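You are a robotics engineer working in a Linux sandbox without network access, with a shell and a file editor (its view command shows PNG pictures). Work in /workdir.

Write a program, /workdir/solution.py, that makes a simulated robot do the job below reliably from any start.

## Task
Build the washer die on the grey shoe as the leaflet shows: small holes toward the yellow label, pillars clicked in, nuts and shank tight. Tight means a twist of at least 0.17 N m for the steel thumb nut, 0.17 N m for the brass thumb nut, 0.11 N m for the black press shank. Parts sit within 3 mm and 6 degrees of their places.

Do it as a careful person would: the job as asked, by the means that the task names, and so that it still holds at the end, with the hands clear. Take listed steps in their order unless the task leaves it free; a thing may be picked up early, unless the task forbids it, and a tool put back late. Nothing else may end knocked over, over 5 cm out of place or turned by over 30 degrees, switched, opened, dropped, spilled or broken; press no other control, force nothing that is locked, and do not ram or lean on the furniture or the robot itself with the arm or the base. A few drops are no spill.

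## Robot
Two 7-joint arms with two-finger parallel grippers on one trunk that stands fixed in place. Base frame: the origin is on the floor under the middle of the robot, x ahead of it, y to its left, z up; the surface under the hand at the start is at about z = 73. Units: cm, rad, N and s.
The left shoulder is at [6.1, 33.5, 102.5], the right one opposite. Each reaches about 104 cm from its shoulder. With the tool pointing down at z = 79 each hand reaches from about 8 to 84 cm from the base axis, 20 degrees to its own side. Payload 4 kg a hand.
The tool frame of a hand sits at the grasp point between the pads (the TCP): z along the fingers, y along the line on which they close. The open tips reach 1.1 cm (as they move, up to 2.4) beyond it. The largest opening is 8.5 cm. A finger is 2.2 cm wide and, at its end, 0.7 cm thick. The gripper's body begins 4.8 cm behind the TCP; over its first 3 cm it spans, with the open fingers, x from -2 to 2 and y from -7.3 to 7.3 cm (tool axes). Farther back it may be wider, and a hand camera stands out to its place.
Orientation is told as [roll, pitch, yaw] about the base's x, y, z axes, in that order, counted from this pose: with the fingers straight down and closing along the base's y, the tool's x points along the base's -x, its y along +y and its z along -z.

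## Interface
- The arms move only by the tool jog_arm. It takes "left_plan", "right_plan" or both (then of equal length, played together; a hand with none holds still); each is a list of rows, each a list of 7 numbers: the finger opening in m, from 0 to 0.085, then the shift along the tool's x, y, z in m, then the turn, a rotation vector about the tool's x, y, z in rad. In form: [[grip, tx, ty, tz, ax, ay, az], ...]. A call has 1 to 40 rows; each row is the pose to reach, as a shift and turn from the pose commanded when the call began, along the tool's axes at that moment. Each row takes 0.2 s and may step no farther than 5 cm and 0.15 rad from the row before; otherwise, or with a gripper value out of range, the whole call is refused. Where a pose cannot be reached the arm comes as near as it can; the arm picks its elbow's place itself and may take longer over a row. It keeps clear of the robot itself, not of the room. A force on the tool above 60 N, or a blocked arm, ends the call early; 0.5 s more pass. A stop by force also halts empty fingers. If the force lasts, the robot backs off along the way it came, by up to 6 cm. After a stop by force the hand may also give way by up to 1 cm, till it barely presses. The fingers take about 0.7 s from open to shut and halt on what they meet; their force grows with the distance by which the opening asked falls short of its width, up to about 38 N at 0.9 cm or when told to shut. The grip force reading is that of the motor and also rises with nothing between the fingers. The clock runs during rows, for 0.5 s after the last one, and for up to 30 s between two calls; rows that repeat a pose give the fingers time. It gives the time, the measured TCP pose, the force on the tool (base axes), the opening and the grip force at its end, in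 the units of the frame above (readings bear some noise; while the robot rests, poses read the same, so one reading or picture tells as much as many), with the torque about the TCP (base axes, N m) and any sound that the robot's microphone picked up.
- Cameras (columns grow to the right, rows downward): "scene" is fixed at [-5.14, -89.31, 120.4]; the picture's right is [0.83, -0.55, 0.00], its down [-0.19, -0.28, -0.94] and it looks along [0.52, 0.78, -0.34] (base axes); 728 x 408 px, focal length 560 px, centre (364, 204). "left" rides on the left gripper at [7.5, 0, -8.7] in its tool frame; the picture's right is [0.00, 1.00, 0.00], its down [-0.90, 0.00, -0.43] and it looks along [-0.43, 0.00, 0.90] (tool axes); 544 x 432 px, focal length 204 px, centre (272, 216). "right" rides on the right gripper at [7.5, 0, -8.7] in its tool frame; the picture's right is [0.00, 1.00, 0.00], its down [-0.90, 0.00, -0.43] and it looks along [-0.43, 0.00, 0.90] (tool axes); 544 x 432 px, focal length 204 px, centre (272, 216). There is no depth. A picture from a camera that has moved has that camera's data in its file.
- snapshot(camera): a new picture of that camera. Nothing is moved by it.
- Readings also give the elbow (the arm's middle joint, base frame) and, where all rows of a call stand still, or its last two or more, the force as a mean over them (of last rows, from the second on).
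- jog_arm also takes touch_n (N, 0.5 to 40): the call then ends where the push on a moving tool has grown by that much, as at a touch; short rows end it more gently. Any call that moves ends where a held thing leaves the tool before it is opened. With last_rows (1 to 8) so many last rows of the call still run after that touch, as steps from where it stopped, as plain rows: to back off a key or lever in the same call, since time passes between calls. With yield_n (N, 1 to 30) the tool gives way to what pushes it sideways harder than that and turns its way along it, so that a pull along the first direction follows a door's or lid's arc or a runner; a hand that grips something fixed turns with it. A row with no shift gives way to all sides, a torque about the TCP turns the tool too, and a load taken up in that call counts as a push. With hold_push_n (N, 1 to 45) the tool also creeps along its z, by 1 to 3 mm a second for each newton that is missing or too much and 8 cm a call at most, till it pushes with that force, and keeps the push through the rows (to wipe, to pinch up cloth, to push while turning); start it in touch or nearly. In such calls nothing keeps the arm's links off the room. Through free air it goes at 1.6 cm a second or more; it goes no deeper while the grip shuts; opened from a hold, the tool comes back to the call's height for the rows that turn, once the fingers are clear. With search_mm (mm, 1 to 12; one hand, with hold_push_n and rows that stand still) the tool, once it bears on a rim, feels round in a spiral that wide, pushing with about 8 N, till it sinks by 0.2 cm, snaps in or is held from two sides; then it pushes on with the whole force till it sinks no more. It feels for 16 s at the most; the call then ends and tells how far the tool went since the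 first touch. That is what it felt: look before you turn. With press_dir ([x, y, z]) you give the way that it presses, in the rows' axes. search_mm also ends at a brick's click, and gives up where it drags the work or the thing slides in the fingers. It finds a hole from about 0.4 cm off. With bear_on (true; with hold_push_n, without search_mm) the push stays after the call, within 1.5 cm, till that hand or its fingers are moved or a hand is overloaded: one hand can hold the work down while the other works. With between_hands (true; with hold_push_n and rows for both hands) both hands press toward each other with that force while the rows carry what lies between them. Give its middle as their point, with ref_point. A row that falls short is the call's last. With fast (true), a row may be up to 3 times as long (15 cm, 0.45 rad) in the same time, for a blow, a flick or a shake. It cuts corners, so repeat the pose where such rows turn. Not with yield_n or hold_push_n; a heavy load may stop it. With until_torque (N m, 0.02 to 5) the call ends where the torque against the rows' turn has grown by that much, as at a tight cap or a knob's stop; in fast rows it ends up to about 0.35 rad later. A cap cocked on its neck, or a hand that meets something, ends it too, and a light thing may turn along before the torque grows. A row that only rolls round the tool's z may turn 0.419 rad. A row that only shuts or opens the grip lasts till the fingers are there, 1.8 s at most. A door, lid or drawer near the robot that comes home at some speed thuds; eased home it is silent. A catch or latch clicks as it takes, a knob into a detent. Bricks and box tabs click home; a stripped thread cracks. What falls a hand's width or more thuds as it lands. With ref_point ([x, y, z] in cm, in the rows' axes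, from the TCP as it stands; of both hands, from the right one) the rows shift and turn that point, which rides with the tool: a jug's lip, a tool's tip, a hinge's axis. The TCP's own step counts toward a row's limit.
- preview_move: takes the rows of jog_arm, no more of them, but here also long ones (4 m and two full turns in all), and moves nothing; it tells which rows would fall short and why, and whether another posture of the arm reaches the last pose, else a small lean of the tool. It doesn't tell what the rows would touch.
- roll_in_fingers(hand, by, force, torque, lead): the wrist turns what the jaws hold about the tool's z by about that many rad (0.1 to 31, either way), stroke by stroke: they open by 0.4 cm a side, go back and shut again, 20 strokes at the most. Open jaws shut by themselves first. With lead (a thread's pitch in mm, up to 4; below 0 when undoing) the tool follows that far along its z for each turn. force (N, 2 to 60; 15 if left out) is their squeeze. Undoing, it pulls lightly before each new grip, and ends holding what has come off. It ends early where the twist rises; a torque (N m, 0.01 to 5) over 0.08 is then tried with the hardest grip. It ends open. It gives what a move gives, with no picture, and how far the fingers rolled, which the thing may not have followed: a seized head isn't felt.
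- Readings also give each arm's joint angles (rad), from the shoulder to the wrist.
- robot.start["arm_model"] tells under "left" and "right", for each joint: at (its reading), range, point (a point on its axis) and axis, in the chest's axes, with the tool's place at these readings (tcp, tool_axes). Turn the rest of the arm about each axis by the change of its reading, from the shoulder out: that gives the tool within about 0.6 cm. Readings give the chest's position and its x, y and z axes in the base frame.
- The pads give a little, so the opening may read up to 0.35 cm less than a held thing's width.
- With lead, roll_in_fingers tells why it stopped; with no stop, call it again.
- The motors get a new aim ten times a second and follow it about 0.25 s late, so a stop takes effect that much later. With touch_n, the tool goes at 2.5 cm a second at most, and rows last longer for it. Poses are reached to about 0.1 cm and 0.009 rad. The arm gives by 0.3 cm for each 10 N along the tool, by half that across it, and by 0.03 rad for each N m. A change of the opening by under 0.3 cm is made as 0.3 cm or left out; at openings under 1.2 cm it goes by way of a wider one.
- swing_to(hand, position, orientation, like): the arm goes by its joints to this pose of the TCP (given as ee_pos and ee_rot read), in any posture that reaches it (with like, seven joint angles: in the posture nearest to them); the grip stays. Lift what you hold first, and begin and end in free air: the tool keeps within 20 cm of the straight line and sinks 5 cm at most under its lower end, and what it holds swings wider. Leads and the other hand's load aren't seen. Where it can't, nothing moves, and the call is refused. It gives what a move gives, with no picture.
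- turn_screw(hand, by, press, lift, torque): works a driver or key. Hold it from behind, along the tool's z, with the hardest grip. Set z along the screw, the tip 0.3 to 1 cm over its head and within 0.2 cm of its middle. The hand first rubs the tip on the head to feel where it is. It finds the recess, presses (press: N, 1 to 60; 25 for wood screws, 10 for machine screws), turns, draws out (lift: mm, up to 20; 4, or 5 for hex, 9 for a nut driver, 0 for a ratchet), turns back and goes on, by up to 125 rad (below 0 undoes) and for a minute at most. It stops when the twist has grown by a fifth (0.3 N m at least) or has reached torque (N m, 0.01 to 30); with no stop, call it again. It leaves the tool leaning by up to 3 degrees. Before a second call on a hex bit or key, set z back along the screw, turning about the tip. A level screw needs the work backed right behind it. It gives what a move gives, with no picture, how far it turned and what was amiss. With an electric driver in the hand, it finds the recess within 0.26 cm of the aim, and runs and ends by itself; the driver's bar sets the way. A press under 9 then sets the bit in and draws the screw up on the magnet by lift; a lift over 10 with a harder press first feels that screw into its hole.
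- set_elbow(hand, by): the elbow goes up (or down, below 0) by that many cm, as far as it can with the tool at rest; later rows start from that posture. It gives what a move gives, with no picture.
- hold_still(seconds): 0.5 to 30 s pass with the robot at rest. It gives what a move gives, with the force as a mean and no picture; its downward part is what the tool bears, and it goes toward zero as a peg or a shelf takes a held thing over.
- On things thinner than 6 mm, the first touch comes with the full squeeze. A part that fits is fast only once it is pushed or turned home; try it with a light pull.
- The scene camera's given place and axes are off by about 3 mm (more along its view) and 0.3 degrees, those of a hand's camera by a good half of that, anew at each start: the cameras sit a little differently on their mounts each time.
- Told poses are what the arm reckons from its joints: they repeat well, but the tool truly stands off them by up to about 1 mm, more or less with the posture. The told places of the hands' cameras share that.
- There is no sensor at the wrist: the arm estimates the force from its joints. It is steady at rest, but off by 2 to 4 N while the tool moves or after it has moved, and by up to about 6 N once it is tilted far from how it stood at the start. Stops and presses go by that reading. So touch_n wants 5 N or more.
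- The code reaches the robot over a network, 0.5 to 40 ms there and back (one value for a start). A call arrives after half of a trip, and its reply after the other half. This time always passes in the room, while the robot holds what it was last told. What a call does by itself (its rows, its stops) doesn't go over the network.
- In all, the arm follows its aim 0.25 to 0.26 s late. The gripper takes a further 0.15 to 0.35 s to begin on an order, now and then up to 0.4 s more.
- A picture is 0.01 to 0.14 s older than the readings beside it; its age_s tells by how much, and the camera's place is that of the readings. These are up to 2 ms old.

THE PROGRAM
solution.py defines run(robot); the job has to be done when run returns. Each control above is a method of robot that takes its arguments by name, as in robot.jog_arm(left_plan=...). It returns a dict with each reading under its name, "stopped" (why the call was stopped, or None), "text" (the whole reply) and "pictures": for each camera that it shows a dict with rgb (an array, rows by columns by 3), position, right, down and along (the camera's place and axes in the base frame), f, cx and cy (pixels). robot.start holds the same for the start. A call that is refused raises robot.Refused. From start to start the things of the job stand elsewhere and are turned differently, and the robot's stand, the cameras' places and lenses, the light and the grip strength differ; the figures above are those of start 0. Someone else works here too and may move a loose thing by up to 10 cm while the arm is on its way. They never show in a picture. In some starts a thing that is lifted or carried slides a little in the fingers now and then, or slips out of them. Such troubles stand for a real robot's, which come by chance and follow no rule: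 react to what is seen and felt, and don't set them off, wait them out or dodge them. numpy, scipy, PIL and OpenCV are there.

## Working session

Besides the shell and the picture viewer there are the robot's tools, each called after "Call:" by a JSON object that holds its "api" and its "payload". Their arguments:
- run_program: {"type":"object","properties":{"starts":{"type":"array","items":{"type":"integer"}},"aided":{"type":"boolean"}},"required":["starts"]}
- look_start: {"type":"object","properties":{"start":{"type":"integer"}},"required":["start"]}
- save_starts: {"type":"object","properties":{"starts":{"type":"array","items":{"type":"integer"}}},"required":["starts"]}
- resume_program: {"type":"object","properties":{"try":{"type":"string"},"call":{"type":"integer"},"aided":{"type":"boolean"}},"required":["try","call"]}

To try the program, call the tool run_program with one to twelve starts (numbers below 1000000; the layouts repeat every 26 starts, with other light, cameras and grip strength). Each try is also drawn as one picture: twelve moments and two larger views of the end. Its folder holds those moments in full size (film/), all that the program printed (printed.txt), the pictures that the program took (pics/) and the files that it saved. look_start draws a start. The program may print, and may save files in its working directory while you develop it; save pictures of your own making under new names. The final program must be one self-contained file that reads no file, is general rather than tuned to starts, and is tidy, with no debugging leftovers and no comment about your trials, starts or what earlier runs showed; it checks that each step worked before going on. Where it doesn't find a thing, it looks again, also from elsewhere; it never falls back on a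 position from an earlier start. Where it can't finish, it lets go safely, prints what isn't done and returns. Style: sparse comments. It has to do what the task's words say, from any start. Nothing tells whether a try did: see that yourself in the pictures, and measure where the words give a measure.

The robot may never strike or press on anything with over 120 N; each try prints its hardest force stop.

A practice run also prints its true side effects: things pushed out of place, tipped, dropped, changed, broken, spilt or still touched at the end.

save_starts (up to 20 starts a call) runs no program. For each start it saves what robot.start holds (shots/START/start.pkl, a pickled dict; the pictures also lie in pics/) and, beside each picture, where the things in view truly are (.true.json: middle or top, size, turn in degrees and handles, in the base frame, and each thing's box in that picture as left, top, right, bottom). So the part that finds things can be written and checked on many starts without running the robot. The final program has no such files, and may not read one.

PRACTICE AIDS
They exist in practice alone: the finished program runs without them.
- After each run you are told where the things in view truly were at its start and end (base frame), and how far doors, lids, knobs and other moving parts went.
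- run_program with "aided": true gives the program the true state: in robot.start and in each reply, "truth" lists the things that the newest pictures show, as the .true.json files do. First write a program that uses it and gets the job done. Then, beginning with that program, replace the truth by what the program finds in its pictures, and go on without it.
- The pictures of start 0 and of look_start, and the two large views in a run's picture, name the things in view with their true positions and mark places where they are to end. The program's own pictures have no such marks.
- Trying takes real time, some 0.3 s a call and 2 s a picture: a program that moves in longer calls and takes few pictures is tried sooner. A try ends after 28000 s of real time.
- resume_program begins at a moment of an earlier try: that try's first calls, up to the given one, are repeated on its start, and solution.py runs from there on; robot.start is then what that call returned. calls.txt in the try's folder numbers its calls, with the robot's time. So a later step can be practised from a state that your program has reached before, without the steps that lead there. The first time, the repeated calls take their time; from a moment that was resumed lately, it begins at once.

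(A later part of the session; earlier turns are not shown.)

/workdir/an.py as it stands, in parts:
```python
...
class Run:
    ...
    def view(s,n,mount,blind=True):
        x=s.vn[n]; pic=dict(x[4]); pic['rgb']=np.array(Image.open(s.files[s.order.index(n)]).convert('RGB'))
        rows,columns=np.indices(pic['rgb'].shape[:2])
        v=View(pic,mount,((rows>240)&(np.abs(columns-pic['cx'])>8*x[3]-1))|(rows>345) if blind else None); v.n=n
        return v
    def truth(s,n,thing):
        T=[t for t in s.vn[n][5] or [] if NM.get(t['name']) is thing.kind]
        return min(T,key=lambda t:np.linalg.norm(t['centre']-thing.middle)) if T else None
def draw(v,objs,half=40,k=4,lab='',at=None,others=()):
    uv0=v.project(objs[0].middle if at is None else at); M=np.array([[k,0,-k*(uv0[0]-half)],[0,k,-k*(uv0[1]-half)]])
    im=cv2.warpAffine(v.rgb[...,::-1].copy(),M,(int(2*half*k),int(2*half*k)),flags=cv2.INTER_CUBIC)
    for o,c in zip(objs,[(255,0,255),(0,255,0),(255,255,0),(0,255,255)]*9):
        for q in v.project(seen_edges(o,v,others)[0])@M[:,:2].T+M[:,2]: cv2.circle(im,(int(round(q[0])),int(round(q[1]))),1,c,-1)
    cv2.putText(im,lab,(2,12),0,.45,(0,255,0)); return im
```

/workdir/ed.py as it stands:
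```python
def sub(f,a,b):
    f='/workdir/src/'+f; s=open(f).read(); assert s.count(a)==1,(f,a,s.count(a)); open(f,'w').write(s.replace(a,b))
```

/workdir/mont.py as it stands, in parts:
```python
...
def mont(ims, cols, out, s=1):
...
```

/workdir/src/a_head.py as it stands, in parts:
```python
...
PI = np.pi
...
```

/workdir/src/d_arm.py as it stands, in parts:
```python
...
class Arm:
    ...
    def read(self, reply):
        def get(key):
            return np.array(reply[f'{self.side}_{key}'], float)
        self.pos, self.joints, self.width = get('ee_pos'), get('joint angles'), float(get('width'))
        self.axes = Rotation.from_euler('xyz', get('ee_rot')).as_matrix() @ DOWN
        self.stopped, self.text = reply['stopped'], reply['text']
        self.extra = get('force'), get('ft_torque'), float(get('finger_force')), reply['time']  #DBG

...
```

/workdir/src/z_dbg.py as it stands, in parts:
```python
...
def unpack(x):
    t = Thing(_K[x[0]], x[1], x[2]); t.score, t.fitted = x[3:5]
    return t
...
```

```bash
cd /workdir && L=runs/010_start2/log.txt; n=$(grep -n 'MOVE <guide pillar \[70.2  -6.96' $L | head -1 | cut -d: -f1); sed -n "$n,+48p" $L | cut -c1-230; echo ...; m=$(grep -n 'TROUBLE the guide pillar did not go in' $L | head -1 | cut -d: -f1); sed -n "$((m-22)),$((m+14))p" $L | cut -c1-230
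```

```text
MOVE <guide pillar [70.2  -6.96 78.9 ] tilt 0 yaw -1.2 s 0.57> right seat cost 1.3 slant 0.25 across 0.5 low 6.5 play 1.8
    #361 2644s r jog_a  [57.2   6.02 88.96] F [ 0.3  1.6 -0.4] T [-0.48  0.03  0.35] w 5.6 t 1079 
    #362 2653s r swing  [63.85  0.19 89.05] F [ 0.9  0.7 -0.4] T [-0.36 -0.04  0.19] w 5.6 t 1087 
    #363 2663s r swing  [70.16 -7.   89.58] F [0.3 1.4 0.1] T [-0.28 -0.1   0.34] w 5.6 t 1095 
    #364 look right [ 67.81 -16.12  96.4 ]
  seen <guide pillar [70.2  -7.02 78.9 ] tilt 0 yaw -1.2 s 0.54> moved [ 0.01 -0.06 -0.  ]
    #365 2666s r jog_a  [70.18 -7.06 87.22] F [0.1 1.2 1.2] T [-0.54  0.06  0.2 ] w 3.4 t 1096 
    #366 2669s r jog_a {'touch_n': 6} [70.17 -7.02 82.96] F [0.9 1.2 0.7] T [-0.25  0.05  0.34] w 3.4 t 1100 
    #367 2672s r jog_a  [70.18 -7.02 82.99] F [1.2 1.4 1.1] T [-0.27  0.07  0.33] w 1.56 t 1101 
  gripped 1.56 off [-0.02  0.02  0.03]
    #368 look right [ 67.85 -16.18  89.85]
    #369 2676s r jog_a  [70.21 -7.02 85.58] F [-0.5  1.3  0.8] T [-0.33 -0.13  0.29] w 1.56 t 1103 
    #370 2679s r jog_a  [70.18 -7.   89.35] F [ 0.1  1.7 -0.3] T [-0.45 -0.13  0.23] w 1.56 t 1104 
    #371 2695s r swing  [65.55  7.86 89.  ] F [ 0.3  0.8 -1.7] T [-0.29 -0.06  0.23] w 1.56 t 1112 
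refused it found no way there; nothing moved
    #372 2705s r swing  [61.83 15.1  89.03] F [ 1.6  2.  -0.7] T [-0.46  0.22  0.11] w 1.56 t 1117 
    #373 2714s r swing  [57.18 22.03 89.23] F [ 0.4  1.  -1.1] T [-0.14  0.08  0.33] w 1.56 t 1121 
    #374 2716s r jog_a  [57.21 21.96 86.78] F [-0.7  0.9 -0.7] T [-0.36 -0.09  0.14] w 1.56 t 1122 
    #375 look right [49.05 17.17 93.59]
  held: moved 0.1 [-0.08  0.07  0.  ] spin [ 0. -0. -0.] score 0.07
  base: moved [-0.01 -0.11  0.  ] yaw -0.03 agr 0.58
    #376 2720s r jog_a  [57.23 21.94 86.81] F [-0.6  1.1 -0.5] T [-0.45 -0.09  0.14] w 1.56 t 1124 
    #377 2725s r jog_a {'touch_n': 6} [57.26 21.9  85.36] F [1.2 1.6 0.8] T [-0.31  0.05  0.28] w 1.56 t 1126 stopped in row 8 (right hand): touch
    #378 2728s r jog_a {'touch_n': 6} [57.24 21.87 85.36] F [0.2 3.2 1.5] T [-0.55 -0.09  0.22] w 1.56 t 1128 stopped in row 3 (right hand): touch
    #379 2731s r jog_a  [57.26 21.9  85.35] F [-0.5  2.1  5.2] T [-0.65 -0.01  0.21] w 1.56 t 1129 
  feel 0 left 2.66 xy [0.07 0.03] yaw 0.21
    #380 2735s r jog_a  [57.22 21.9  85.35] F [1.1 1.  4.2] T [-0.44  0.05  0.22] w 1.56 t 1131 
  feel 1 left 2.66 xy [0.03 0.03] yaw 0.21
    #381 2739s r jog_a  [57.22 21.85 85.35] F [0.  1.7 4.5] T [-0.41  0.03  0.14] w 1.56 t 1133 
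  feel 2 left 2.66 xy [ 0.03 -0.02] yaw 0.24
    #382 2744s r jog_a  [57.26 21.96 85.38] F [-0.5  0.   3.7] T [-0.36 -0.03  0.21] w 1.56 t 1135 
  feel 3 left 2.69 xy [0.07 0.09] yaw 0.21
    #383 2748s r jog_a  [57.12 21.9  85.37] F [1.2 1.1 4.5] T [-0.48  0.07  0.18] w 1.56 t 1137 
  feel 4 left 2.68 xy [-0.07  0.03] yaw 0.21
    #384 2752s r jog_a  [57.27 21.89 85.37] F [-0.3  0.8  3.9] T [-0.41  0.07  0.24] w 1.56 t 1139 
  feel 5 left 2.68 xy [0.08 0.02] yaw 0.24
    #385 2756s r jog_a  [57.24 21.97 85.36] F [-0.1  0.2  4.9] T [-0.53 -0.01  0.21] w 1.56 t 1142 
  feel 6 left 2.67 xy [0.05 0.1 ] yaw 0.21
    #386 2760s r jog_a  [57.18 21.83 85.38] F [-0.2  0.9  3.5] T [-0.41  0.27  0.26] w 1.56 t 1144 
    #387 look right [49.06 16.97 92.19]
  held: moved 0.04 [0.03 0.03 0.  ] spin [-0.  0.  0.] score 0.15
  feel 7 left 2.69 xy [-0.01 -0.04] yaw 0.21
    #388 2767s r jog_a  [57.31 21.95 85.36] F [-0.6  0.1  3.6] T [-0.5   0.13  0.21] w 1.56 t 1146 
  feel 8 left 2.67 xy [0.12 0.08] yaw 0.21
    #389 2771s r jog_a  [57.15 21.95 85.36] F [-0.1 -0.5  3.3] T [-0.34  0.08  0.25] w 1.56 t 1148 
  feel 9 left 2.67 xy [-0.04  0.08] yaw 0.19
    #390 2775s r jog_a  [57.28 21.82 85.37] F [-1.5  1.   3.3] T [-0.48  0.02  0.23] w 1.56 t 1150 
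  feel 10 left 2.68 xy [ 0.09 -0.05] yaw 0.24
    #391 2780s r jog_a  [57.28 22.02 85.35] F [ 0.1 -0.8  3. ] T [-0.56  0.03  0.31] w 1.56 t 1152 
...
    #445 2989s r jog_a  [57.05 22.   85.49] F [ 1.5 -1.7  4.5] T [-0.47  0.    0.34] w 1.56 t 1254 
  feel 22 left 2.8 xy [-0.14  0.17] yaw 0.06
    #446 2993s r jog_a  [57.28 21.64 85.52] F [-0.4  1.5  4.7] T [-0.43  0.1   0.24] w 1.56 t 1256 
    #447 look right [49.17 16.77 92.29]
  held: moved 0.07 [0.05 0.04 0.  ] spin [-0. -0.  0.] score 0.0
  feel 23 left 2.83 xy [ 0.09 -0.19] yaw 0.09
    #448 2999s r jog_a  [57.43 22.15 85.49] F [-0.2 -2.3  5.1] T [-0.29 -0.28  0.27] w 1.56 t 1258 
  feel 24 left 2.8 xy [0.24 0.32] yaw 0.06
    #449 3003s r jog_a  [56.89 21.79 85.51] F [0.2 0.9 3.5] T [-0.46  0.17  0.27] w 1.56 t 1261 
  feel 25 left 2.82 xy [-0.3  -0.04] yaw 0.14
    #450 3007s r jog_a  [57.59 21.75 85.54] F [0.4 3.5 4.5] T [-0.58  0.31  0.22] w 1.56 t 1263 
  feel 26 left 2.85 xy [ 0.4  -0.08] yaw 0.09
    #451 3012s r jog_a  [57.19 22.26 85.54] F [ 1.2 -0.8  4.1] T [-0.58 -0.07  0.19] w 1.56 t 1265 
  feel 27 left 2.85 xy [0.   0.43] yaw 0.06
    #452 3016s r jog_a  [57.13 21.55 85.57] F [-0.6  1.8  4.9] T [-0.41  0.02  0.17] w 1.56 t 1267 
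  feel 28 left 2.88 xy [-0.06 -0.28] yaw 0.06
    #453 3021s r jog_a  [57.7  22.05 85.59] F [-1.1 -0.3  5.6] T [-0.42 -0.06  0.21] w 1.56 t 1269 
  feel 29 left 2.9 xy [0.51 0.22] yaw 0.11
    #454 3026s r jog_a  [56.8  21.99 85.56] F [1.8 0.8 5.7] T [-0.51  0.13  0.23] w 1.56 t 1271 
  feel 30 left 2.87 xy [-0.39  0.16] yaw 0.09
    #455 3029s r jog_a  [57.17 21.94 85.56] F [-0.9  2.7  0.1] T [-0.4   0.17  0.27] w 1.56 t 1273 
    #456 3032s r jog_a  [57.22 21.84 86.86] F [-0.9  0.4 -0.2] T [-0.4  -0.19  0.1 ] w 1.56 t 1274 
TROUBLE the guide pillar did not go in
  checkpoint 456
    #457 3039s r swing  [54.46 20.44 86.75] F [0.5 1.6 0.9] T [-0.56  0.2   0.25] w 0.0 t 1278 stopped (right hand): the held thing left the tool; the commanded pose is now the measured one
LOST the guide pillar slipped out
  checkpoint 457
    #458 3042s r jog_a  [54.43 20.45 86.78] F [1.5 1.5 1.7] T [-0.53  0.36  0.24] w 8.52 t 1280 
    #459 3043s r jog_a  [54.44 20.45 87.01] F [1.2 0.7 0. ] T [-0.29  0.29  0.24] w 8.52 t 1281 
    #460 3050s r swing  [54.58 18.92 90.56] F [0.5 1.6 0.4] T [-0.44  0.15  0.16] w 8.52 t 1287 
    #461 look right [ 57.04  23.33 101.16]
    #462 3055s r swing  [ 44.29 -13.52  95.34] F [0.4 1.1 0.2] T [-0.29 -0.01  0.28] w 8.52 t 1291 
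    #463 3061s r swing  [ 33.94 -46.03 100.  ] F [ 0.8 -0.5  0.5] T [-0.25  0.1   0.33] w 8.52 t 1296 
    #464 3066s l swing  [54.21 20.76 90.62] F [-0.9  1.7 -0.3] T [-0.33 -0.17 -0.05] w 8.52 t 1300 
    #465 look left [46.82 19.22 99.44]
    #466 3073s l swing  [56.36 19.56 90.68] F [-1.3  1.9  0.3] T [-0.32 -0.28 -0.03] w 8.52 t 1306 
    #467 look left [58.76 12.42 99.48]
```

```bash
cd /workdir && cat an.py; cat a10.py; cat mont.py; ls runs/010_start2 | head; ls runs/010_start2/pics | head -5
```

```text
import sys,glob,pickle,time
for f in sorted(glob.glob('/workdir/src/[a-y]*.py'))+['/workdir/src/z_dbg.py']: exec(compile(open(f).read(),f,'exec'))
from mont import mont
from PIL import Image
NM={'steel die plate':DIE,'small die ring':SMALL_RING,'large die ring':LARGE_RING,'blue stripper plate':STRIPPER,'long punch plate':HOLDER,'green spacer plate':SPACER,'red top plate':TOP,'small round punch':SMALL_PUNCH,'large round punch':LARGE_PUNCH,'yellow die spring':SPRING,'brass guide bush':BUSH,'steel thumb nut':STEEL_NUT,'brass thumb nut':BRASS_NUT,'guide pillar':PILLAR,'black press shank':SHANK,'press shank':SHANK}
class Run:
    def __init__(s,name):
        s.dir=f'/workdir/runs/{name}'; s.notes=read_notes(s.dir); s.vn={x[1]:x for x in s.notes if x[0]=='view'}
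        s.files=sorted(glob.glob(s.dir+'/pics/*.png')); s.files=[f for f in s.files if not os.path.basename(f).startswith('000')]
        s.order=sorted(s.vn)
    def view(s,n,mount,blind=True):
        x=s.vn[n]; pic=dict(x[4]); pic['rgb']=np.array(Image.open(s.files[s.order.index(n)]).convert('RGB'))
        rows,columns=np.indices(pic['rgb'].shape[:2])
        v=View(pic,mount,((rows>240)&(np.abs(columns-pic['cx'])>8*x[3]-1))|(rows>345) if blind else None); v.n=n
        return v
    def truth(s,n,thing):
        T=[t for t in s.vn[n][5] or [] if NM.get(t['name']) is thing.kind]
        return min(T,key=lambda t:np.linalg.norm(t['centre']-thing.middle)) if T else None
def draw(v,objs,half=40,k=4,lab='',at=None,others=()):
    uv0=v.project(objs[0].middle if at is None else at); M=np.array([[k,0,-k*(uv0[0]-half)],[0,k,-k*(uv0[1]-half)]])
    im=cv2.warpAffine(v.rgb[...,::-1].copy(),M,(int(2*half*k),int(2*half*k)),flags=cv2.INTER_CUBIC)
    for o,c in zip(objs,[(255,0,255),(0,255,0),(255,255,0),(0,255,255)]*9):
        for q in v.project(seen_edges(o,v,others)[0])@M[:,:2].T+M[:,2]: cv2.circle(im,(int(round(q[0])),int(round(q[1]))),1,c,-1)
    cv2.putText(im,lab,(2,12),0,.45,(0,255,0)); return im
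from an import *
ims=[]
for name,ns in (('009_start8',(161,198,253,349,397,413,430,467,539,557,675,690)),):
    r=Run(name)
    for x in r.notes:
        if x[0] in('hold','stuck') and x[1] in ns:
            th=unpack(x[6]); v=r.view(x[1],x[5]); R=x[4]
            v.rgb=v.rgb.copy(); v.rgb[...,0][v.usable==0]//=2
            ims.append(draw(v,[th],55,3,str(x[1])))
mont(ims,4,'v/a.png')
import sys, cv2, numpy as np
def mont(ims, cols, out, s=1):
    ims=[cv2.imread(i) if isinstance(i,str) else i for i in ims]
    h=max(i.shape[0] for i in ims); w=max(i.shape[1] for i in ims)
    rows=(len(ims)+cols-1)//cols
    M=np.zeros((rows*h,cols*w,3),np.uint8)
    for k,i in enumerate(ims):
        M[k//cols*h:k//cols*h+i.shape[0],k%cols*w:k%cols*w+i.shape[1]]=i
    if s!=1: M=cv2.resize(M,None,fx=s,fy=s,interpolation=cv2.INTER_CUBIC if s>1 else cv2.INTER_AREA)
    cv2.imwrite(out,M)
if __name__=='__main__':
    mont(sys.argv[4:],int(sys.argv[2]),sys.argv[1],float(sys.argv[3]))
calls.txt
film
film.png
log.txt
notes.pkl
pics
printed.txt
solution.py
000_left.json
000_left.png
000_right.json
000_right.png
000_scene.json
```

```bash
cd /workdir && cat > a11.py <<'E'
from an import *
name=sys.argv[1]; ns=list(map(int,sys.argv[2:]))
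r=Run(name); ims=[]
for x in r.notes:
    if x[0] in('hold','grip') and x[1] in ns:
        th=unpack(x[6]); v=r.view(x[1],x[5])
        T=r.truth(x[1],th)
        print(x[0],x[1],th,T and {k:T[k] for k in T if k not in('box',)})
        ims.append(draw(v,[th],100,2.2,str(x[1])))
mont(ims,3,'v/a.png')
E
python3 a11.py 010_start2 368 375 387 447
```

```text
grip 368 <guide pillar [70.19 -7.01 78.9 ] tilt 0 yaw 75.1 s 0.00> {'name': 'guide pillar', 'centre': [70.2, -6.9, 78.9], 'size': [1.6, 1.6, 10.0], 'yaw': -90.0, 'tilt': 0, 'foot_top_z': [73.9, 83.9]}
hold 375 <guide pillar [57.21 21.97 82.69] tilt 0 yaw 30.1 s 0.00> {'name': 'guide pillar', 'centre': [57.1, 22.0, 80.1], 'size': [1.6, 1.6, 10.0], 'yaw': -138.0, 'tilt': 1, 'foot_top_z': [75.1, 85.1]}
hold 387 <guide pillar [57.2  21.85 81.29] tilt 0 yaw 30.2 s 0.00> {'name': 'guide pillar', 'centre': [57.2, 21.9, 78.7], 'size': [1.6, 1.6, 10.0], 'yaw': -138.0, 'tilt': 1, 'foot_top_z': [73.7, 83.7]}
hold 447 <guide pillar [57.29 21.68 81.43] tilt 0 yaw 30.1 s 0.00> {'name': 'guide pillar', 'centre': [57.2, 21.9, 78.7], 'size': [1.6, 1.6, 10.0], 'yaw': -139.0, 'tilt': 2, 'foot_top_z': [73.7, 83.8]}
```

View /workdir/v/a.png

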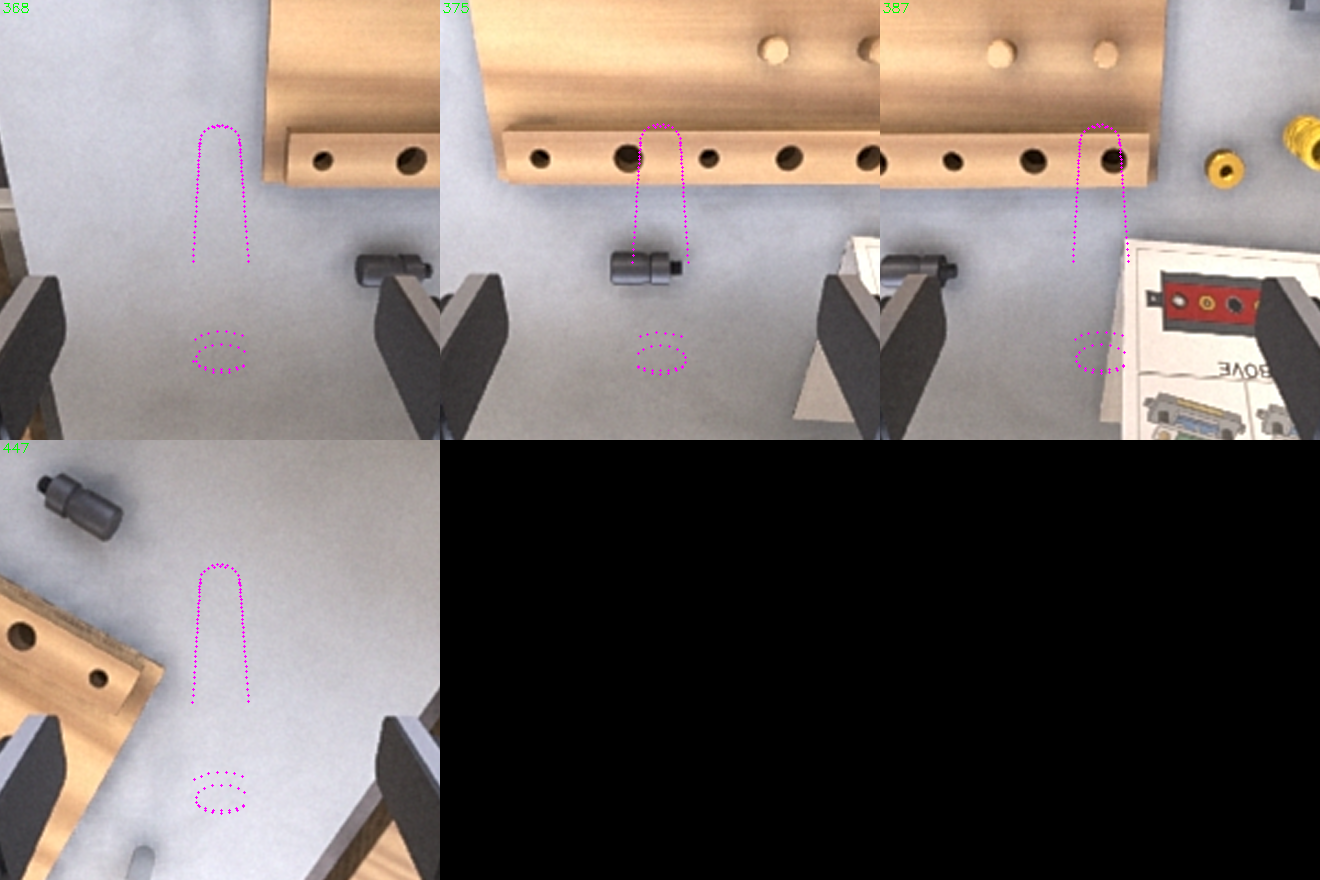

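```bash
cd /workdir && python3 - <<'E'
from ed import sub
s=open('an.py').read()
s=s.replace("s.files=sorted(glob.glob(s.dir+'/pics/*.png'));","s.files=sorted(glob.glob(s.dir+'/pics/*.png'),key=lambda f:int(os.path.basename(f).split('_')[0]));")
open('an.py','w').write(s)
E
ls runs/010_start2/pics | wc -l; ls runs/010_start2/pics | tail -3; python3 a11.py 010_start2 368 375 387 447 >/dev/null; sed -n '365,380p' runs/010_start2/calls.txt | cut -c1-200
```

```text
1896
997_right.png
999_right.json
999_right.png
365 1096.5 s jog_arm
366 1099.6 s jog_arm
367 1101.3 s jog_arm
368 1101.5 s snapshot
369 1103.0 s jog_arm
370 1104.2 s jog_arm
371 1112.1 s swing_to
372 1116.7 s swing_to
373 1121.2 s swing_to
374 1122.2 s jog_arm
375 1122.3 s snapshot
376 1123.7 s jog_arm
377 1126.1 s jog_arm
378 1127.6 s jog_arm
379 1128.9 s jog_arm
380 1131.0 s jog_arm
```

View /workdir/v/a.png

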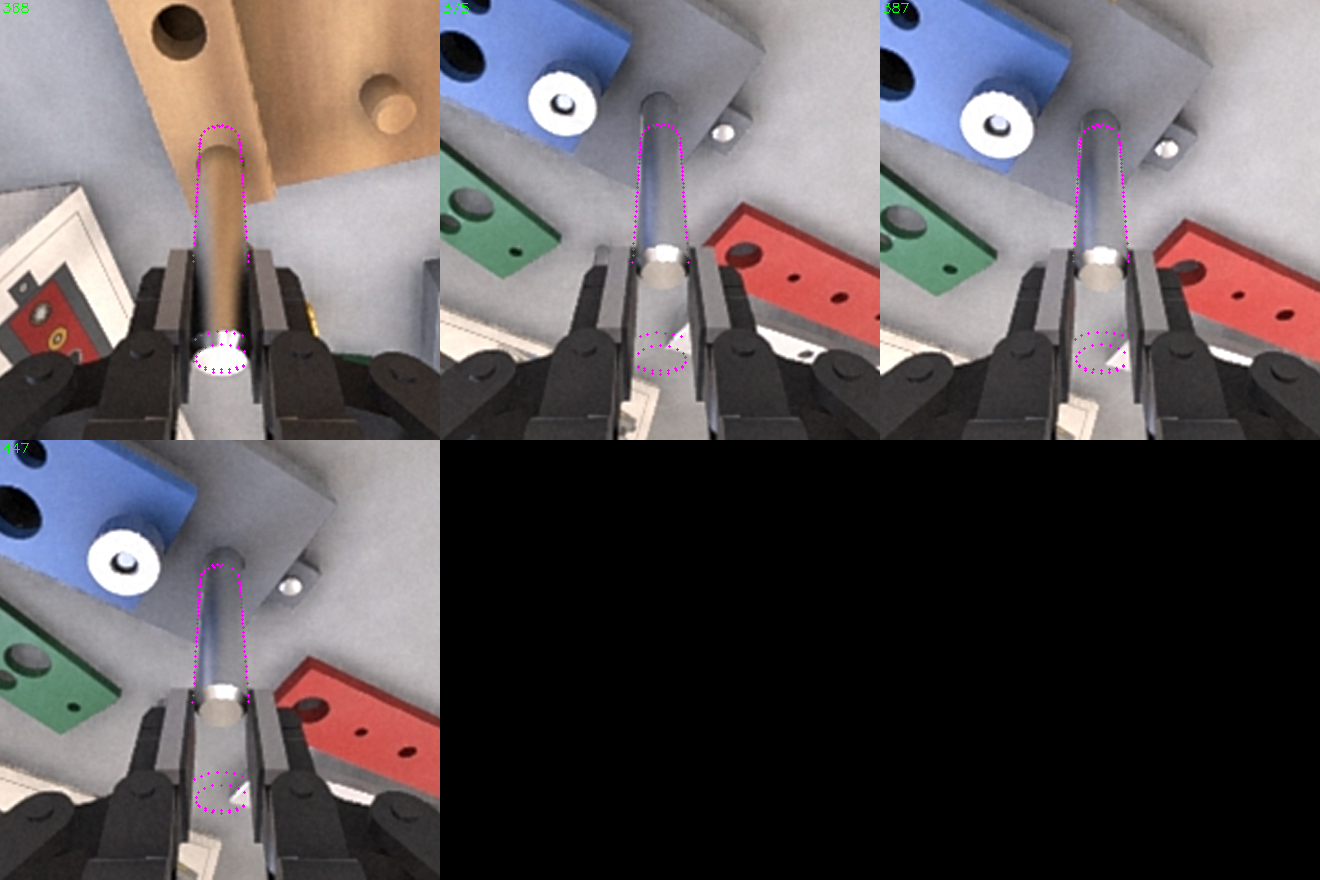

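```bash
cd /workdir && cat > a12.py <<'E'
from an import *
for name in sys.argv[1:]:
    r=Run(name); g=None; last=None
    for x in r.notes:
        if x[0]=='grip': 
            g=x; th=unpack(x[6]); T=r.truth(x[1],th); rel0=(th.middle-x[3])@x[4]; last=None
            t0=None if T is None else (np.array(T['centre'])-x[3])@x[4]
        if x[0]=='hold' and g is not None:
            th=unpack(x[6]); T=r.truth(x[1],th)
            if T is None or np.linalg.norm(T['centre']-th.middle)>5: continue
            t=(np.array(T['centre'])-x[3])@x[4]
            d=t-(t0 if t0 is not None else rel0)
            if (np.linalg.norm(d)>0.25 or T['tilt']-np.degrees(min(th.tilt,PI-th.tilt))>3) and (last is None or np.linalg.norm(d-last)>0.2):
                last=d
                print(name,g[1],x[1],th.kind.name,'slide(tool)',d,'world',x[4]@d,'tilt',T['tilt'],'believed',np.degrees(th.tilt).round(),'fit',(unpack(x[7]).middle-th.middle)@x[4],round(x[7][3],2))
E
python3 a12.py 010_start{0,2,3,5,7,9,10}
```

```text
010_start2 368 375 guide pillar slide(tool) [0.82 0.05 2.46] world [-0.19 -0.04 -2.59] tilt 1 believed 0.0 fit [-0.08  0.07  0.  ] 0.07
010_start2 368 447 guide pillar slide(tool) [0.77 0.2  2.62] world [-0.18  0.14 -2.73] tilt 2 believed 0.0 fit [0.05 0.04 0.  ] 0.0
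010_start3 199 287 small die ring slide(tool) [-0.15  0.02 -0.23] world [0.12 0.1  0.23] tilt 0 believed 0.0 fit [-0.19  0.01  0.  ] 0.38
010_start3 687 691 large punch slide(tool) [0.01 0.14 0.12] world [ 0.13 -0.06 -0.12] tilt 5 believed 0.0 fit [0.09 0.12 0.  ] 0.36
010_start3 687 752 large punch slide(tool) [-0.2   0.09 -0.02] world [-0.02 -0.22  0.02] tilt 7 believed 0.0 fit [-0.05 -0.05 -0.  ] 0.45
010_start7 119 123 die plate slide(tool) [-0.   -0.02  0.53] world [-0.02  0.   -0.53] tilt 1 believed 0.0 fit [0.05 0.02 0.58] 0.69
010_start7 156 162 large die ring slide(tool) [-0.09 -0.06  0.07] world [-0.11  0.06 -0.02] tilt 8 believed 0.0 fit [-0.14  0.04 -0.  ] 0.45
010_start7 313 318 steel thumb nut slide(tool) [ 0.03 -0.2   0.16] world [-0.03 -0.2  -0.16] tilt 0 believed 0.0 fit [ 0.06 -0.02  0.  ] 0.59
010_start7 801 805 top plate slide(tool) [ 0.05 -0.02  0.68] world [-0.02  0.05 -0.68] tilt 0 believed 0.0 fit [0.02 0.03 0.65] 0.85
010_start9 220 231 stripper plate slide(tool) [-0.14 -0.27 -0.01] world [-0.27 -0.14  0.01] tilt 1 believed 0.0 fit [-0.05 -0.02 -0.  ] 0.66
010_start9 332 337 guide pillar slide(tool) [-0.03  0.11  0.23] world [-0.11  0.01 -0.23] tilt 1 believed 0.0 fit [ 0.21 -0.03  0.  ] 0.28
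010_start9 644 650 brass thumb nut slide(tool) [-0.33 -0.09 -0.07] world [-0.28 -0.15  0.15] tilt 0 believed 0.0 fit [-0.2  -0.03  0.  ] 0.71
010_start10 619 624 guide pillar slide(tool) [0.19 0.   0.23] world [-0.12 -0.03 -0.27] tilt 0 believed 0.0 fit [-0.09 -0.    0.  ] 0.17
010_start10 678 684 die spring slide(tool) [-0.22  0.04 -0.04] world [-0.14  0.04  0.17] tilt 179 believed 0.0 fit [-0.01  0.01  0.  ] 0.46
010_start10 700 704 die spring slide(tool) [-0.06  0.02  0.02] world [-0.03  0.06 -0.02] tilt 180 believed 0.0 fit [-0.14  0.03 -0.  ] 0.41
```

```bash
cd /workdir && L=runs/010_start7/log.txt; grep -n -E 'MOVE|LOST|TROUBLE|search|gone' $L | cut -c1-200 | sed -n 8,40p; n=$(grep -n 'TROUBLE the guide pillar did not go in' $L | head -1 | cut -d: -f1); sed -n "$((n-4)),$((n+25))p" $L | cut -c1-220
```

```text
427:MOVE <steel thumb nut [37.92  0.25 73.7 ] tilt 0 yaw -0.0 s 0.81> left seat cost 0.02 slant 0 across 0 low 0.45 play 1.8
468:MOVE <guide pillar [ 75.02 -14.95  78.9 ] tilt 0 yaw -0.5 s 0.63> right seat cost 1.36 slant 0.25 across 0.5 low 6.5 play 1.8
640:TROUBLE the guide pillar did not go in
649:TROUBLE the spot is not free
659:TROUBLE the spot is not free
669:TROUBLE the spot is not free
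679:TROUBLE the spot is not free
689:TROUBLE the spot is not free
699:TROUBLE the spot is not free
709:TROUBLE the spot is not free
720:TROUBLE the spot is not free
730:TROUBLE the spot is not free
740:TROUBLE the spot is not free
744:LOST the guide pillar slipped out
754:search 15 [<guide pillar [ 41.48 -34.7   78.  ] tilt 0 yaw -0.0 s 0.50>] missing []
776:MOVE <guide pillar [ 41.48 -34.7   78.  ] tilt 0 yaw -0.0 s 0.50> right seat cost 0.06 slant 0 across 0 low 6.5 play 1.8
822:MOVE <guide pillar [75.03 -9.94 78.9 ] tilt 0 yaw -0.5 s 0.58> right seat cost 1.38 slant 0.25 across 0.5 low 6.5 play 1.8
870:MOVE <die spring [50.45 12.38 75.  ] tilt 0 yaw -0.0 s 0.85> left seat cost 1.14 slant 0 across 0 low 2.1 play 1.8
907:MOVE <die spring [ 88.82 -22.42  75.  ] tilt 0 yaw -0.0 s 0.75> right seat cost 3.26 slant -0.5 across 0 low 2.1 play 1.8
942:MOVE <guide bush [ 71.3  -37.16  74.96] tilt 0 yaw 0.0 s 0.67> right seat cost 1.49 slant 0 across 0 low 1.6 play 1.8
979:MOVE <guide bush [ 35.02 -13.81  74.96] tilt 0 yaw -0.0 s 0.68> left seat cost 1.67 slant 0 across 0 low 1.6 play 1.8
1014:MOVE <punch plate [75.69 37.44 75.1 ] tilt 0 yaw -96.1 s 0.80> left seat cost 0.36 slant 0 across 0 low 0.2 play 1.8
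1071:MOVE <large punch [ 81.11 -21.38  75.43] tilt 0 yaw 0.0 s 0.61> right seat cost 1.6 slant -0.25 across -0.5 low 3.9 play 1.8
1107:MOVE <small punch [ 39.9  -22.75  75.43] tilt 0 yaw 0.0 s 0.43> left seat cost 1.74 slant 0 across 0 low 3.9 play 1.8
1143:MOVE <spacer plate [74.01 15.1  73.4 ] tilt 0 yaw 72.8 s 0.77> left seat cost 1.31 slant 0 across 0 low 0.16 play 1.8
1201:MOVE <top plate [63.52 37.39 73.6 ] tilt 0 yaw -98.1 s 0.86> left seat cost 0.02 slant 0 across 0 low 0.2 play 1.8
1254:MOVE <brass thumb nut [52.48 -6.8  73.7 ] tilt 0 yaw -0.0 s 0.87> left seat cost 0.01 slant 0 across 0 low 0.5 play 1.8
1294:MOVE <brass thumb nut [ 59.94 -40.31  73.7 ] tilt 0 yaw -0.0 s 0.83> right <brass thumb nut [46.  -6.  73.7] tilt 0 yaw 0.0 s 0.00> cost 0.02 slant 0 across 0 low 0.5 play 1.8
1320:MOVE <brass thumb nut [45.96 -5.99 73.7 ] tilt 0 yaw 0.0 s 1.00> left seat cost 0.22 slant 0 across 0 low 0.5 play 1.8
1356:MOVE <press shank [ 85.01 -11.44  74.2 ] tilt 90 yaw -8.8 s 0.66> left <press shank [48.   10.   75.53] tilt 0 yaw 75.0 s 0.00> cost 2.52 slant 0.68 across 0 low 3.0 play 1.8
1382:MOVE <press shank [48.03 10.02 75.53] tilt 0 yaw 75.0 s 1.00> left seat cost 0.02 slant 0 across 0 low 3.0 play 1.8
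    #426 2933s r jog_a  [62.07  1.04 84.38] F [ 3.8 -0.5  4.6] T [0.28 0.07 0.1 ] w 1.56 t 1226 
  feel 30 left 1.66 xy [-0.17  0.13] yaw -0.03
    #427 2936s r jog_a  [62.2  1.  84.5] F [ 0.6  0.6 -1.4] T [ 0.28  0.15 -0.05] w 1.56 t 1227 
    #428 2940s r jog_a  [62.24  0.94 87.06] F [-0.1 -0.2 -0.8] T [ 0.11  0.08 -0.17] w 1.56 t 1230 
TROUBLE the guide pillar did not go in
  checkpoint 428
    #429 2950s r swing  [46.01  2.03 85.66] F [ 2.4  0.7 -1.1] T [0.13 0.37 0.02] w 1.56 t 1235 
    #430 2952s r jog_a  [46.06  2.03 85.08] F [ 2.8  1.6 -0.5] T [-0.22  0.36 -0.09] w 1.56 t 1236 
    #431 look right [55.01  4.48 91.84]
  held: moved 0.26 [ 0.26 -0.05  0.  ] spin [-0. -0.  0.] score 0.37
    #432 2957s r jog_a {'touch_n': 6} [46.04  2.   83.63] F [ 1.9 -0.5  1.4] T [0.28 0.28 0.14] w 1.56 t 1238 stopped in row 6 (right hand): touch
    #433 2960s r jog_a {'touch_n': 6} [46.05  2.02 83.63] F [ 4.1 -0.8  0.8] T [0.24 0.58 0.17] w 1.56 t 1240 stopped in row 3 (right hand): touch
  set guide pillar [0.01 0.01 1.51]
TROUBLE the spot is not free
  checkpoint 433
    #434 2962s r jog_a  [46.01  2.01 85.65] F [ 1.4 -1.6 -1.8] T [ 0.59  0.18 -0.21] w 1.56 t 1240 
    #435 2964s r swing  [39.99  5.96 85.61] F [ 1.5 -0.7 -0.2] T [ 0.44  0.16 -0.02] w 1.56 t 1242 
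    #436 2966s r jog_a  [40.03  6.   85.07] F [0.5 0.1 0.9] T [ 0.36 -0.13  0.12] w 1.56 t 1243 
    #437 look right [48.98  8.45 91.85]
  held: moved 0.02 [ 0.   -0.02  0.  ] spin [-0. -0.  0.] score 0.2
    #438 2971s r jog_a {'touch_n': 6} [40.03  6.02 83.64] F [1.2 0.8 0.5] T [ 0.03 -0.01 -0.06] w 1.56 t 1245 stopped in row 7 (right hand): touch
    #439 2973s r jog_a {'touch_n': 6} [40.04  6.04 83.64] F [ 2.3 -0.8  1.4] T [ 0.43  0.18 -0.23] w 1.56 t 1246 stopped in row 3 (right hand): touch
  set guide pillar [0.   0.03 1.52]
TROUBLE the spot is not free
  checkpoint 439
    #440 2976s r jog_a  [40.02  5.97 85.58] F [ 2.7 -0.7 -1. ] T [0.44 0.36 0.12] w 1.56 t 1247 
    #441 2979s r swing  [40.04 14.03 85.54] F [ 0.4 -2.3 -2.1] T [ 0.48  0.24 -0.15] w 1.56 t 1249 
    #442 2981s r jog_a  [40.05 14.01 85.12] F [2.1 0.1 0.9] T [0.29 0.27 0.02] w 1.56 t 1250 
    #443 look right [49.01 16.45 91.9 ]
  held: moved 0.03 [-0.03  0.    0.  ] spin [-0. -0.  0.] score 0.23
```

```bash
cd /workdir && L=runs/010_start7/log.txt; sed -n "468,492p" $L | cut -c1-220; python3 a11.py 010_start7 339 343 344 345 346 347 431 | cut -c1-250;  L=runs/010_start5/log.txt; n=$(grep -n 'stopped on its way' $L | head -1 | cut -d: -f1); sed -n "$((n-18)),$((n+12))p" $L | cut -c1-260
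```

```text
MOVE <guide pillar [ 75.02 -14.95  78.9 ] tilt 0 yaw -0.5 s 0.63> right seat cost 1.36 slant 0.25 across 0.5 low 6.5 play 1.8
    #334 2583s l swing  [48.11 29.55 91.6 ] F [-0.2 -0.1  1.3] T [-0.05  0.01 -0.21] w 8.53 t 1047 
    #335 2587s l swing  [34.03 45.99 99.98] F [ 0.  -0.8  0.4] T [ 0.03  0.08 -0.31] w 8.53 t 1050 
    #336 2589s r jog_a  [ 34.02 -46.02 100.01] F [0.9 0.1 1.6] T [0.2  0.18 0.05] w 5.64 t 1052 
    #337 2599s r swing  [ 54.46 -30.48  94.77] F [-0.9 -0.5  0.4] T [ 0.37 -0.17 -0.21] w 5.64 t 1060 
    #338 2607s r swing  [ 74.99 -14.96  89.47] F [2.7 1.4 0.4] T [-0.14  0.47  0.07] w 5.64 t 1067 
    #339 look right [ 70.5  -23.08  96.25]
  seen <guide pillar [ 75.04 -15.09  78.9 ] tilt 0 yaw -0.5 s 0.40> moved [ 0.02 -0.14  0.  ]
    #340 2610s r jog_a  [ 74.98 -15.13  87.19] F [0.1 2.1 0.3] T [ 0.1   0.15 -0.03] w 3.44 t 1069 
    #341 2614s r jog_a {'touch_n': 6} [ 75.01 -15.13  82.98] F [1.7 0.8 2.4] T [0.31 0.36 0.14] w 3.44 t 1072 
    #342 2617s r jog_a  [ 75.02 -15.12  83.02] F [1.7 0.8 2.8] T [0.31 0.35 0.14] w 1.56 t 1074 
  gripped 1.56 off [-0.   -0.01 -0.01]
    #343 look right [ 70.45 -23.2   89.76]
    #344 2621s r jog_a  [ 75.   -15.14  85.59] F [ 0.8  0.4 -1.7] T [ 0.27  0.33 -0.08] w 1.56 t 1076 
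    #345 2624s r jog_a  [ 75.01 -15.15  89.31] F [ 2.5  0.2 -1.2] T [0.29 0.64 0.05] w 1.56 t 1077 
    #346 2627s r swing  [62.2   1.08 89.39] F [ 2.8 -0.2  0.1] T [0.26 0.24 0.02] w 1.56 t 1078 
    #347 2629s r jog_a  [62.23  1.   86.91] F [ 1.1  0.6 -1.1] T [0.19 0.21 0.01] w 1.56 t 1079 
    #348 look right [62.23 -8.26 93.57]
  held: moved 0.06 [-0.03  0.06 -0.  ] spin [-0.  0.  0.] score 0.35
  base: moved [ 0.   -0.12 -0.  ] yaw 0.02 agr 0.55
    #349 2632s r jog_a  [62.24  0.9  86.88] F [ 1.7 -0.2 -1.3] T [0.23 0.45 0.11] w 1.56 t 1081 
    #350 2637s r jog_a {'touch_n': 6} [62.28  0.93 84.5 ] F [ 0.3 -0.4 -1.2] T [ 0.43  0.04 -0.11] w 1.56 t 1083 
    #351 2639s r jog_a  [62.22  0.93 84.26] F [0.1 0.1 1.5] T [0.35 0.04 0.02] w 1.56 t 1085 
  feel 0 left 1.54 xy [0.   0.01] yaw -0.04
    #352 2642s r jog_a  [62.24  0.95 84.25] F [-0.8 -0.5  5.3] T [0.3  0.12 0.01] w 1.56 t 1086 
grip 343 <guide pillar [ 75.03 -15.08  78.9 ] tilt 0 yaw 60.0 s 0.00> {'name': 'guide pillar', 'centre': [75.0, -10.0, 78.9], 'size': [1.6, 1.6, 10.0], 'yaw': -90.0, 'tilt': 0, 'foot_top_z': [73.9, 83.9]}
hold 431 <guide pillar [46.03  2.02 80.96] tilt 0 yaw -165.2 s 0.00> {'name': 'guide pillar', 'centre': [75.0, -10.0, 78.9], 'size': [1.6, 1.6, 10.0], 'yaw': -90.0, 'tilt': 0, 'foot_top_z': [73.9, 83.9]}
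    #601 look left [56.95 16.87 93.78]
  held: moved 0.03 [ 0.03 -0.    0.  ] spin [-0.   -0.   -0.07] score 0.72
  feel 27 left 2.96 xy [-0.04  0.06] yaw -0.5
    #602 3681s l jog_a  [57.2   8.93 84.87] F [ 0.6  4.8 -1.6] T [-0.31  0.4   0.52] w 5.4 t 1562 
    #603 look left [57.05 16.62 93.8 ]
  held: moved 0.05 [ 0.01 -0.02  0.  ] spin [-0.   -0.   -0.15] score 0.73
  feel 28 left 2.9 xy [-0.01 -0.03] yaw -0.73
    #604 3693s l jog_a  [57.27  8.96 84.85] F [-5.1  1.7  0. ] T [-0.43  0.48 -0.05] w 5.4 t 1565 
    #605 look left [57.13 16.67 93.81]
  held: moved 0.05 [ 0.02 -0.02  0.  ] spin [-0.   -0.   -0.14] score 0.74
  feel 29 left 2.88 xy [ 0.06 -0.  ] yaw -0.33
    #606 3701s l jog_a  [57.15  8.96 85.05] F [ 6.8 -0.5 -1.4] T [-0.32  0.42 -0.82] w 5.4 t 1567 
    #607 look left [56.77 16.71 93.94]
  held: moved 0.03 [ 0.01 -0.02  0.  ] spin [-0.   -0.   -0.07] score 0.75
  feel 30 left 3.05 xy [-0.06 -0.  ] yaw 0.36
    #608 3708s l jog_a  [57.16  8.98 85.08] F [ 1.1  1.3 -5.7] T [-0.5   0.35  0.03] w 5.4 t 1569 
    #609 3717s l jog_a  [57.16  8.98 87.95] F [ 0.7  0.2 -5.6] T [-0.34  0.36 -0.02] w 5.4 t 1572 
    #610 3722s l swing  [52.96  8.9  88.49] F [31.5 -1.8 -4.5] T [-0.12 -0.09 -2.68] w 6.55 t 1574 
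TROUBLE the left arm was stopped on its way
  checkpoint 610
    #611 3727s l swing  [46.46  6.05 86.29] F [ 1.4 -0.2 -1. ] T [-0.03  0.35 -0.1 ] w 1.2 t 1576 stopped (left hand): the held thing left the tool; the commanded pose is now the measured one
LOST the punch plate slipped out
  checkpoint 611
    #612 3731s l jog_a  [46.45  6.13 86.23] F [ 1.3 -0.5 -0.5] T [-0.04  0.38 -0.1 ] w 8.52 t 1578 
    #613 3733s l swing  [50.56  8.91 90.69] F [0.5 0.3 1.3] T [-0.16  0.1  -0.13] w 8.52 t 1580 
    #614 look left [54.27 15.75 99.58]
    #615 3740s l swing  [49.4   7.97 90.72] F [-0.8 -0.3  0. ] T [0.01 0.   0.04] w 8.52 t 1587 
    #616 3746s l swing  [48.05  7.09 90.69] F [1.4 0.4 0.4] T [-0.15  0.41  0.  ] w 8.52 t 1594 
    #617 look left [40.56  5.16 99.62]
    #618 3753s l swing  [50.26  5.88 90.7 ] F [0.3 0.5 0.3] T [-0.19  0.19  0.04] w 8.52 t 1600 
    #619 look left [53.06 -1.38 99.57]
```

```bash
cd /workdir && python3 a11.py 010_start7 343 348 431 >/dev/null; cp v/a.png v/b.png;  L=runs/010_start5/log.txt; n=$(grep -n 'MOVE <punch plate' $L | head -1 | cut -d: -f1); m=$(grep -n 'stopped on its way' $L | head -1 | cut -d: -f1); sed -n "$n,${m}p" $L | grep -v -E 'look|held' | cut -c1-150 | awk 'NR<60 || NR%6==0 || NR%6==1' | head -120
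```

```text
MOVE <punch plate [69.26 32.53 75.1 ] tilt 0 yaw 98.7 s 0.81> left seat cost 0.22 slant 0 across 0 low 0.2 play 1.8
    #526 3276s r swing  [ 45.68 -14.56  93.85] F [-0.2  0.5 -0.3] T [0.05 0.2  0.08] w 8.47 t 1444 
    #527 3280s r swing  [ 33.96 -46.04  99.97] F [-0.8  0.7 -0.3] T [0.02 0.04 0.19] w 8.47 t 1448 
    #528 3284s l swing  [51.7  39.24 90.85] F [ 1.5 -0.2  1. ] T [-0.07  0.41 -0.2 ] w 8.52 t 1451 
    #529 3287s l swing  [69.27 32.53 81.64] F [-0.1  1.6  0.8] T [-0.28  0.24  0.02] w 8.52 t 1453 
  seen <punch plate [69.27 32.57 75.1 ] tilt 0 yaw 98.7 s 0.81> moved [0.   0.04 0.  ]
    #531 3290s l jog_a  [69.24 32.57 79.9 ] F [-0.2 -0.3  1.5] T [0.02 0.23 0.02] w 7.2 t 1455 
    #532 3294s l jog_a {'touch_n': 6} [69.21 32.54 75.17] F [0.2 0.  1.7] T [ 0.02  0.   -0.15] w 7.2 t 1458 
    #533 3299s l jog_a  [69.23 32.54 75.21] F [ 0.1 -0.2  1.6] T [-0.03 -0.01 -0.01] w 5.4 t 1461 
  gripped 5.4 off [ 0.02  0.04 -0.  ]
    #535 3305s l jog_a  [69.26 32.61 77.68] F [ 0.4  1.1 -4.7] T [-0.1   0.15 -0.11] w 5.4 t 1463 
    #536 3309s l jog_a  [69.2  32.55 87.83] F [-0.3  0.8 -4. ] T [-0.16  0.18 -0.13] w 5.4 t 1464 
    #537 3324s l swing  [62.03 18.99 88.03] F [ 1.6  1.7 -2.9] T [-0.32  0.4  -0.22] w 5.4 t 1470 
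    #538 3339s l swing  [51.22  9.04 87.9 ] F [ 1.5 -0.8 -2.8] T [-0.12  0.44 -0.03] w 5.4 t 1477 
  base: moved [-0.01 -0.05 -0.  ] yaw -0.01 agr 0.65
    #540 3345s l jog_a  [57.17  8.97 87.88] F [ 0.6 -0.2 -3.5] T [-0.09  0.37 -0.1 ] w 5.4 t 1479 
    #541 3351s l jog_a {'touch_n': 6} [57.19  8.99 85.56] F [-0.5 -0.4 -4.4] T [ 0.09  0.13 -0.04] w 5.4 t 1481 
    #542 3354s l jog_a  [57.21  8.98 85.2 ] F [-0.4 -0.4 -3.2] T [0.09 0.17 0.11] w 5.4 t 1483 
  feel 0 left 3.19 xy [0.   0.02] yaw -0.1
    #544 3362s l jog_a  [57.27  8.98 84.89] F [-0.5 -0.2 -1.2] T [-0.11  0.31  0.12] w 5.4 t 1485 
  feel 0 left 2.91 xy [0.06 0.02] yaw 0.01
    #546 3371s l jog_a  [57.26  8.98 84.89] F [-2.   0.2  4.1] T [-0.03  0.31 -0.02] w 5.4 t 1487 
  feel 0 left 2.91 xy [0.05 0.02] yaw -0.1
    #548 3383s l jog_a  [57.29  8.97 84.88] F [-0.1 -1.   4. ] T [-0.08  0.26  0.13] w 5.4 t 1489 
  feel 1 left 2.9 xy [0.08 0.01] yaw -0.1
    #550 3395s l jog_a  [57.24  8.96 84.88] F [-1.3  0.1  4.1] T [-0.08  0.26  0.15] w 5.4 t 1492 
  feel 2 left 2.9 xy [ 0.03 -0.  ] yaw 0.01
    #552 3411s l jog_a  [57.28  8.99 84.87] F [-2.5 -0.4  3.6] T [0.   0.14 0.23] w 5.4 t 1495 
  feel 3 left 2.89 xy [0.07 0.03] yaw 0.01
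    #554 3424s l jog_a  [57.23  8.99 84.87] F [ 2.6 -1.8  0.8] T [-0.01  0.25  0.16] w 5.4 t 1498 
  feel 4 left 2.87 xy [0.02 0.03] yaw -0.04
    #556 3436s l jog_a  [57.29  8.94 84.87] F [-0.9 -1.   1.6] T [0.09 0.21 0.09] w 5.4 t 1501 
  feel 5 left 2.87 xy [ 0.08 -0.02] yaw -0.04
    #558 3448s l jog_a  [57.25  9.   84.87] F [ 2.3 -1.3  2.8] T [-0.36  0.32 -0.04] w 5.4 t 1504 
  feel 6 left 2.87 xy [0.04 0.04] yaw 0.24
    #560 3460s l jog_a  [57.22  8.99 84.86] F [2.2 1.1 2.9] T [-0.13  0.39  0.01] w 5.4 t 1506 
  feel 7 left 2.86 xy [0.01 0.03] yaw 0.07
    #562 3470s l jog_a  [57.26  8.99 84.86] F [-2.7  0.3  0.9] T [-0.17  0.34  0.24] w 5.4 t 1509 
  feel 8 left 2.85 xy [0.05 0.03] yaw -0.16
    #564 3482s l jog_a  [57.24  9.   84.86] F [ 1.6 -0.4  2.4] T [-0.38  0.18  0.08] w 5.4 t 1512 
  feel 9 left 2.88 xy [0.03 0.04] yaw -0.16
    #566 3495s l jog_a  [57.28  8.95 84.85] F [-1.1  2.9  1.6] T [-0.34  0.39  0.  ] w 5.4 t 1514 
  feel 10 left 2.87 xy [ 0.07 -0.01] yaw -0.04
    #568 3508s l jog_a  [57.27  8.98 84.85] F [-2.3  0.7  3.5] T [-0.52  0.28 -0.07] w 5.4 t 1517 
  feel 11 left 2.84 xy [0.06 0.02] yaw 0.3
    #570 3516s l jog_a  [57.22  9.   84.85] F [1.3 2.2 3.6] T [-0.2   0.27  0.04] w 5.4 t 1520 
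  feel 12 left 2.84 xy [0.01 0.04] yaw 0.19
    #572 3527s l jog_a  [57.26  8.96 84.85] F [-3.8  1.4  1.8] T [-0.25  0.26  0.3 ] w 5.4 t 1522 
  feel 13 left 2.84 xy [ 0.05 -0.  ] yaw -0.22
    #574 3537s l jog_a  [57.25  9.01 84.84] F [ 3.  -1.7  1.5] T [-0.17  0.37  0.3 ] w 5.4 t 1525 
  feel 14 left 2.84 xy [0.04 0.05] yaw -0.22
    #576 3548s l jog_a  [57.24  8.94 84.84] F [-0.8  3.1  0.5] T [-0.18 -0.01 -0.15] w 5.4 t 1528 
  feel 15 left 2.84 xy [ 0.03 -0.02] yaw 0.19
    #578 3558s l jog_a  [57.3   8.99 84.84] F [-1.8 -0.4  0.1] T [-0.16  0.38 -0.23] w 5.4 t 1530 
  feel 16 left 2.83 xy [0.09 0.03] yaw 0.13
    #580 3567s l jog_a  [57.17  8.98 84.84] F [ 2.5 -2.1 -1. ] T [0.19 0.09 0.15] w 5.4 t 1533 
  feel 17 left 2.83 xy [-0.04  0.02] yaw 0.07
    #582 3578s l jog_a  [57.24  8.94 84.86] F [-3.3  2.5  0.1] T [-0.15  0.44  0.57] w 5.4 t 1536 
  feel 18 left 2.86 xy [ 0.03 -0.02] yaw -0.33
    #584 3588s l jog_a  [57.24  9.01 84.84] F [-1.  -3.3 -1.7] T [-0.14  0.26  0.34] w 5.4 t 1538 
  feel 19 left 2.84 xy [0.03 0.05] yaw -0.33
    #590 3617s l jog_a  [57.17  8.99 84.86] F [ 1.9 -2.2 -1. ] T [-0.07  0.12  0.25] w 5.4 t 1546 
  feel 22 left 2.88 xy [-0.04  0.03] yaw -0.16
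    #596 3648s l jog_a  [57.14  8.96 84.89] F [ 3.5 -0.4  0.1] T [ 0.13  0.27 -0.55] w 5.4 t 1554 
  feel 25 left 2.92 xy [-0.07 -0.  ] yaw 0.24
    #602 3681s l jog_a  [57.2   8.93 84.87] F [ 0.6  4.8 -1.6] T [-0.31  0.4   0.52] w 5.4 t 1562 
  feel 28 left 2.9 xy [-0.01 -0.03] yaw -0.73
    #608 3708s l jog_a  [57.16  8.98 85.08] F [ 1.1  1.3 -5.7] T [-0.5   0.35  0.03] w 5.4 t 1569 
    #609 3717s l jog_a  [57.16  8.98 87.95] F [ 0.7  0.2 -5.6] T [-0.34  0.36 -0.02] w 5.4 t 1572 
```

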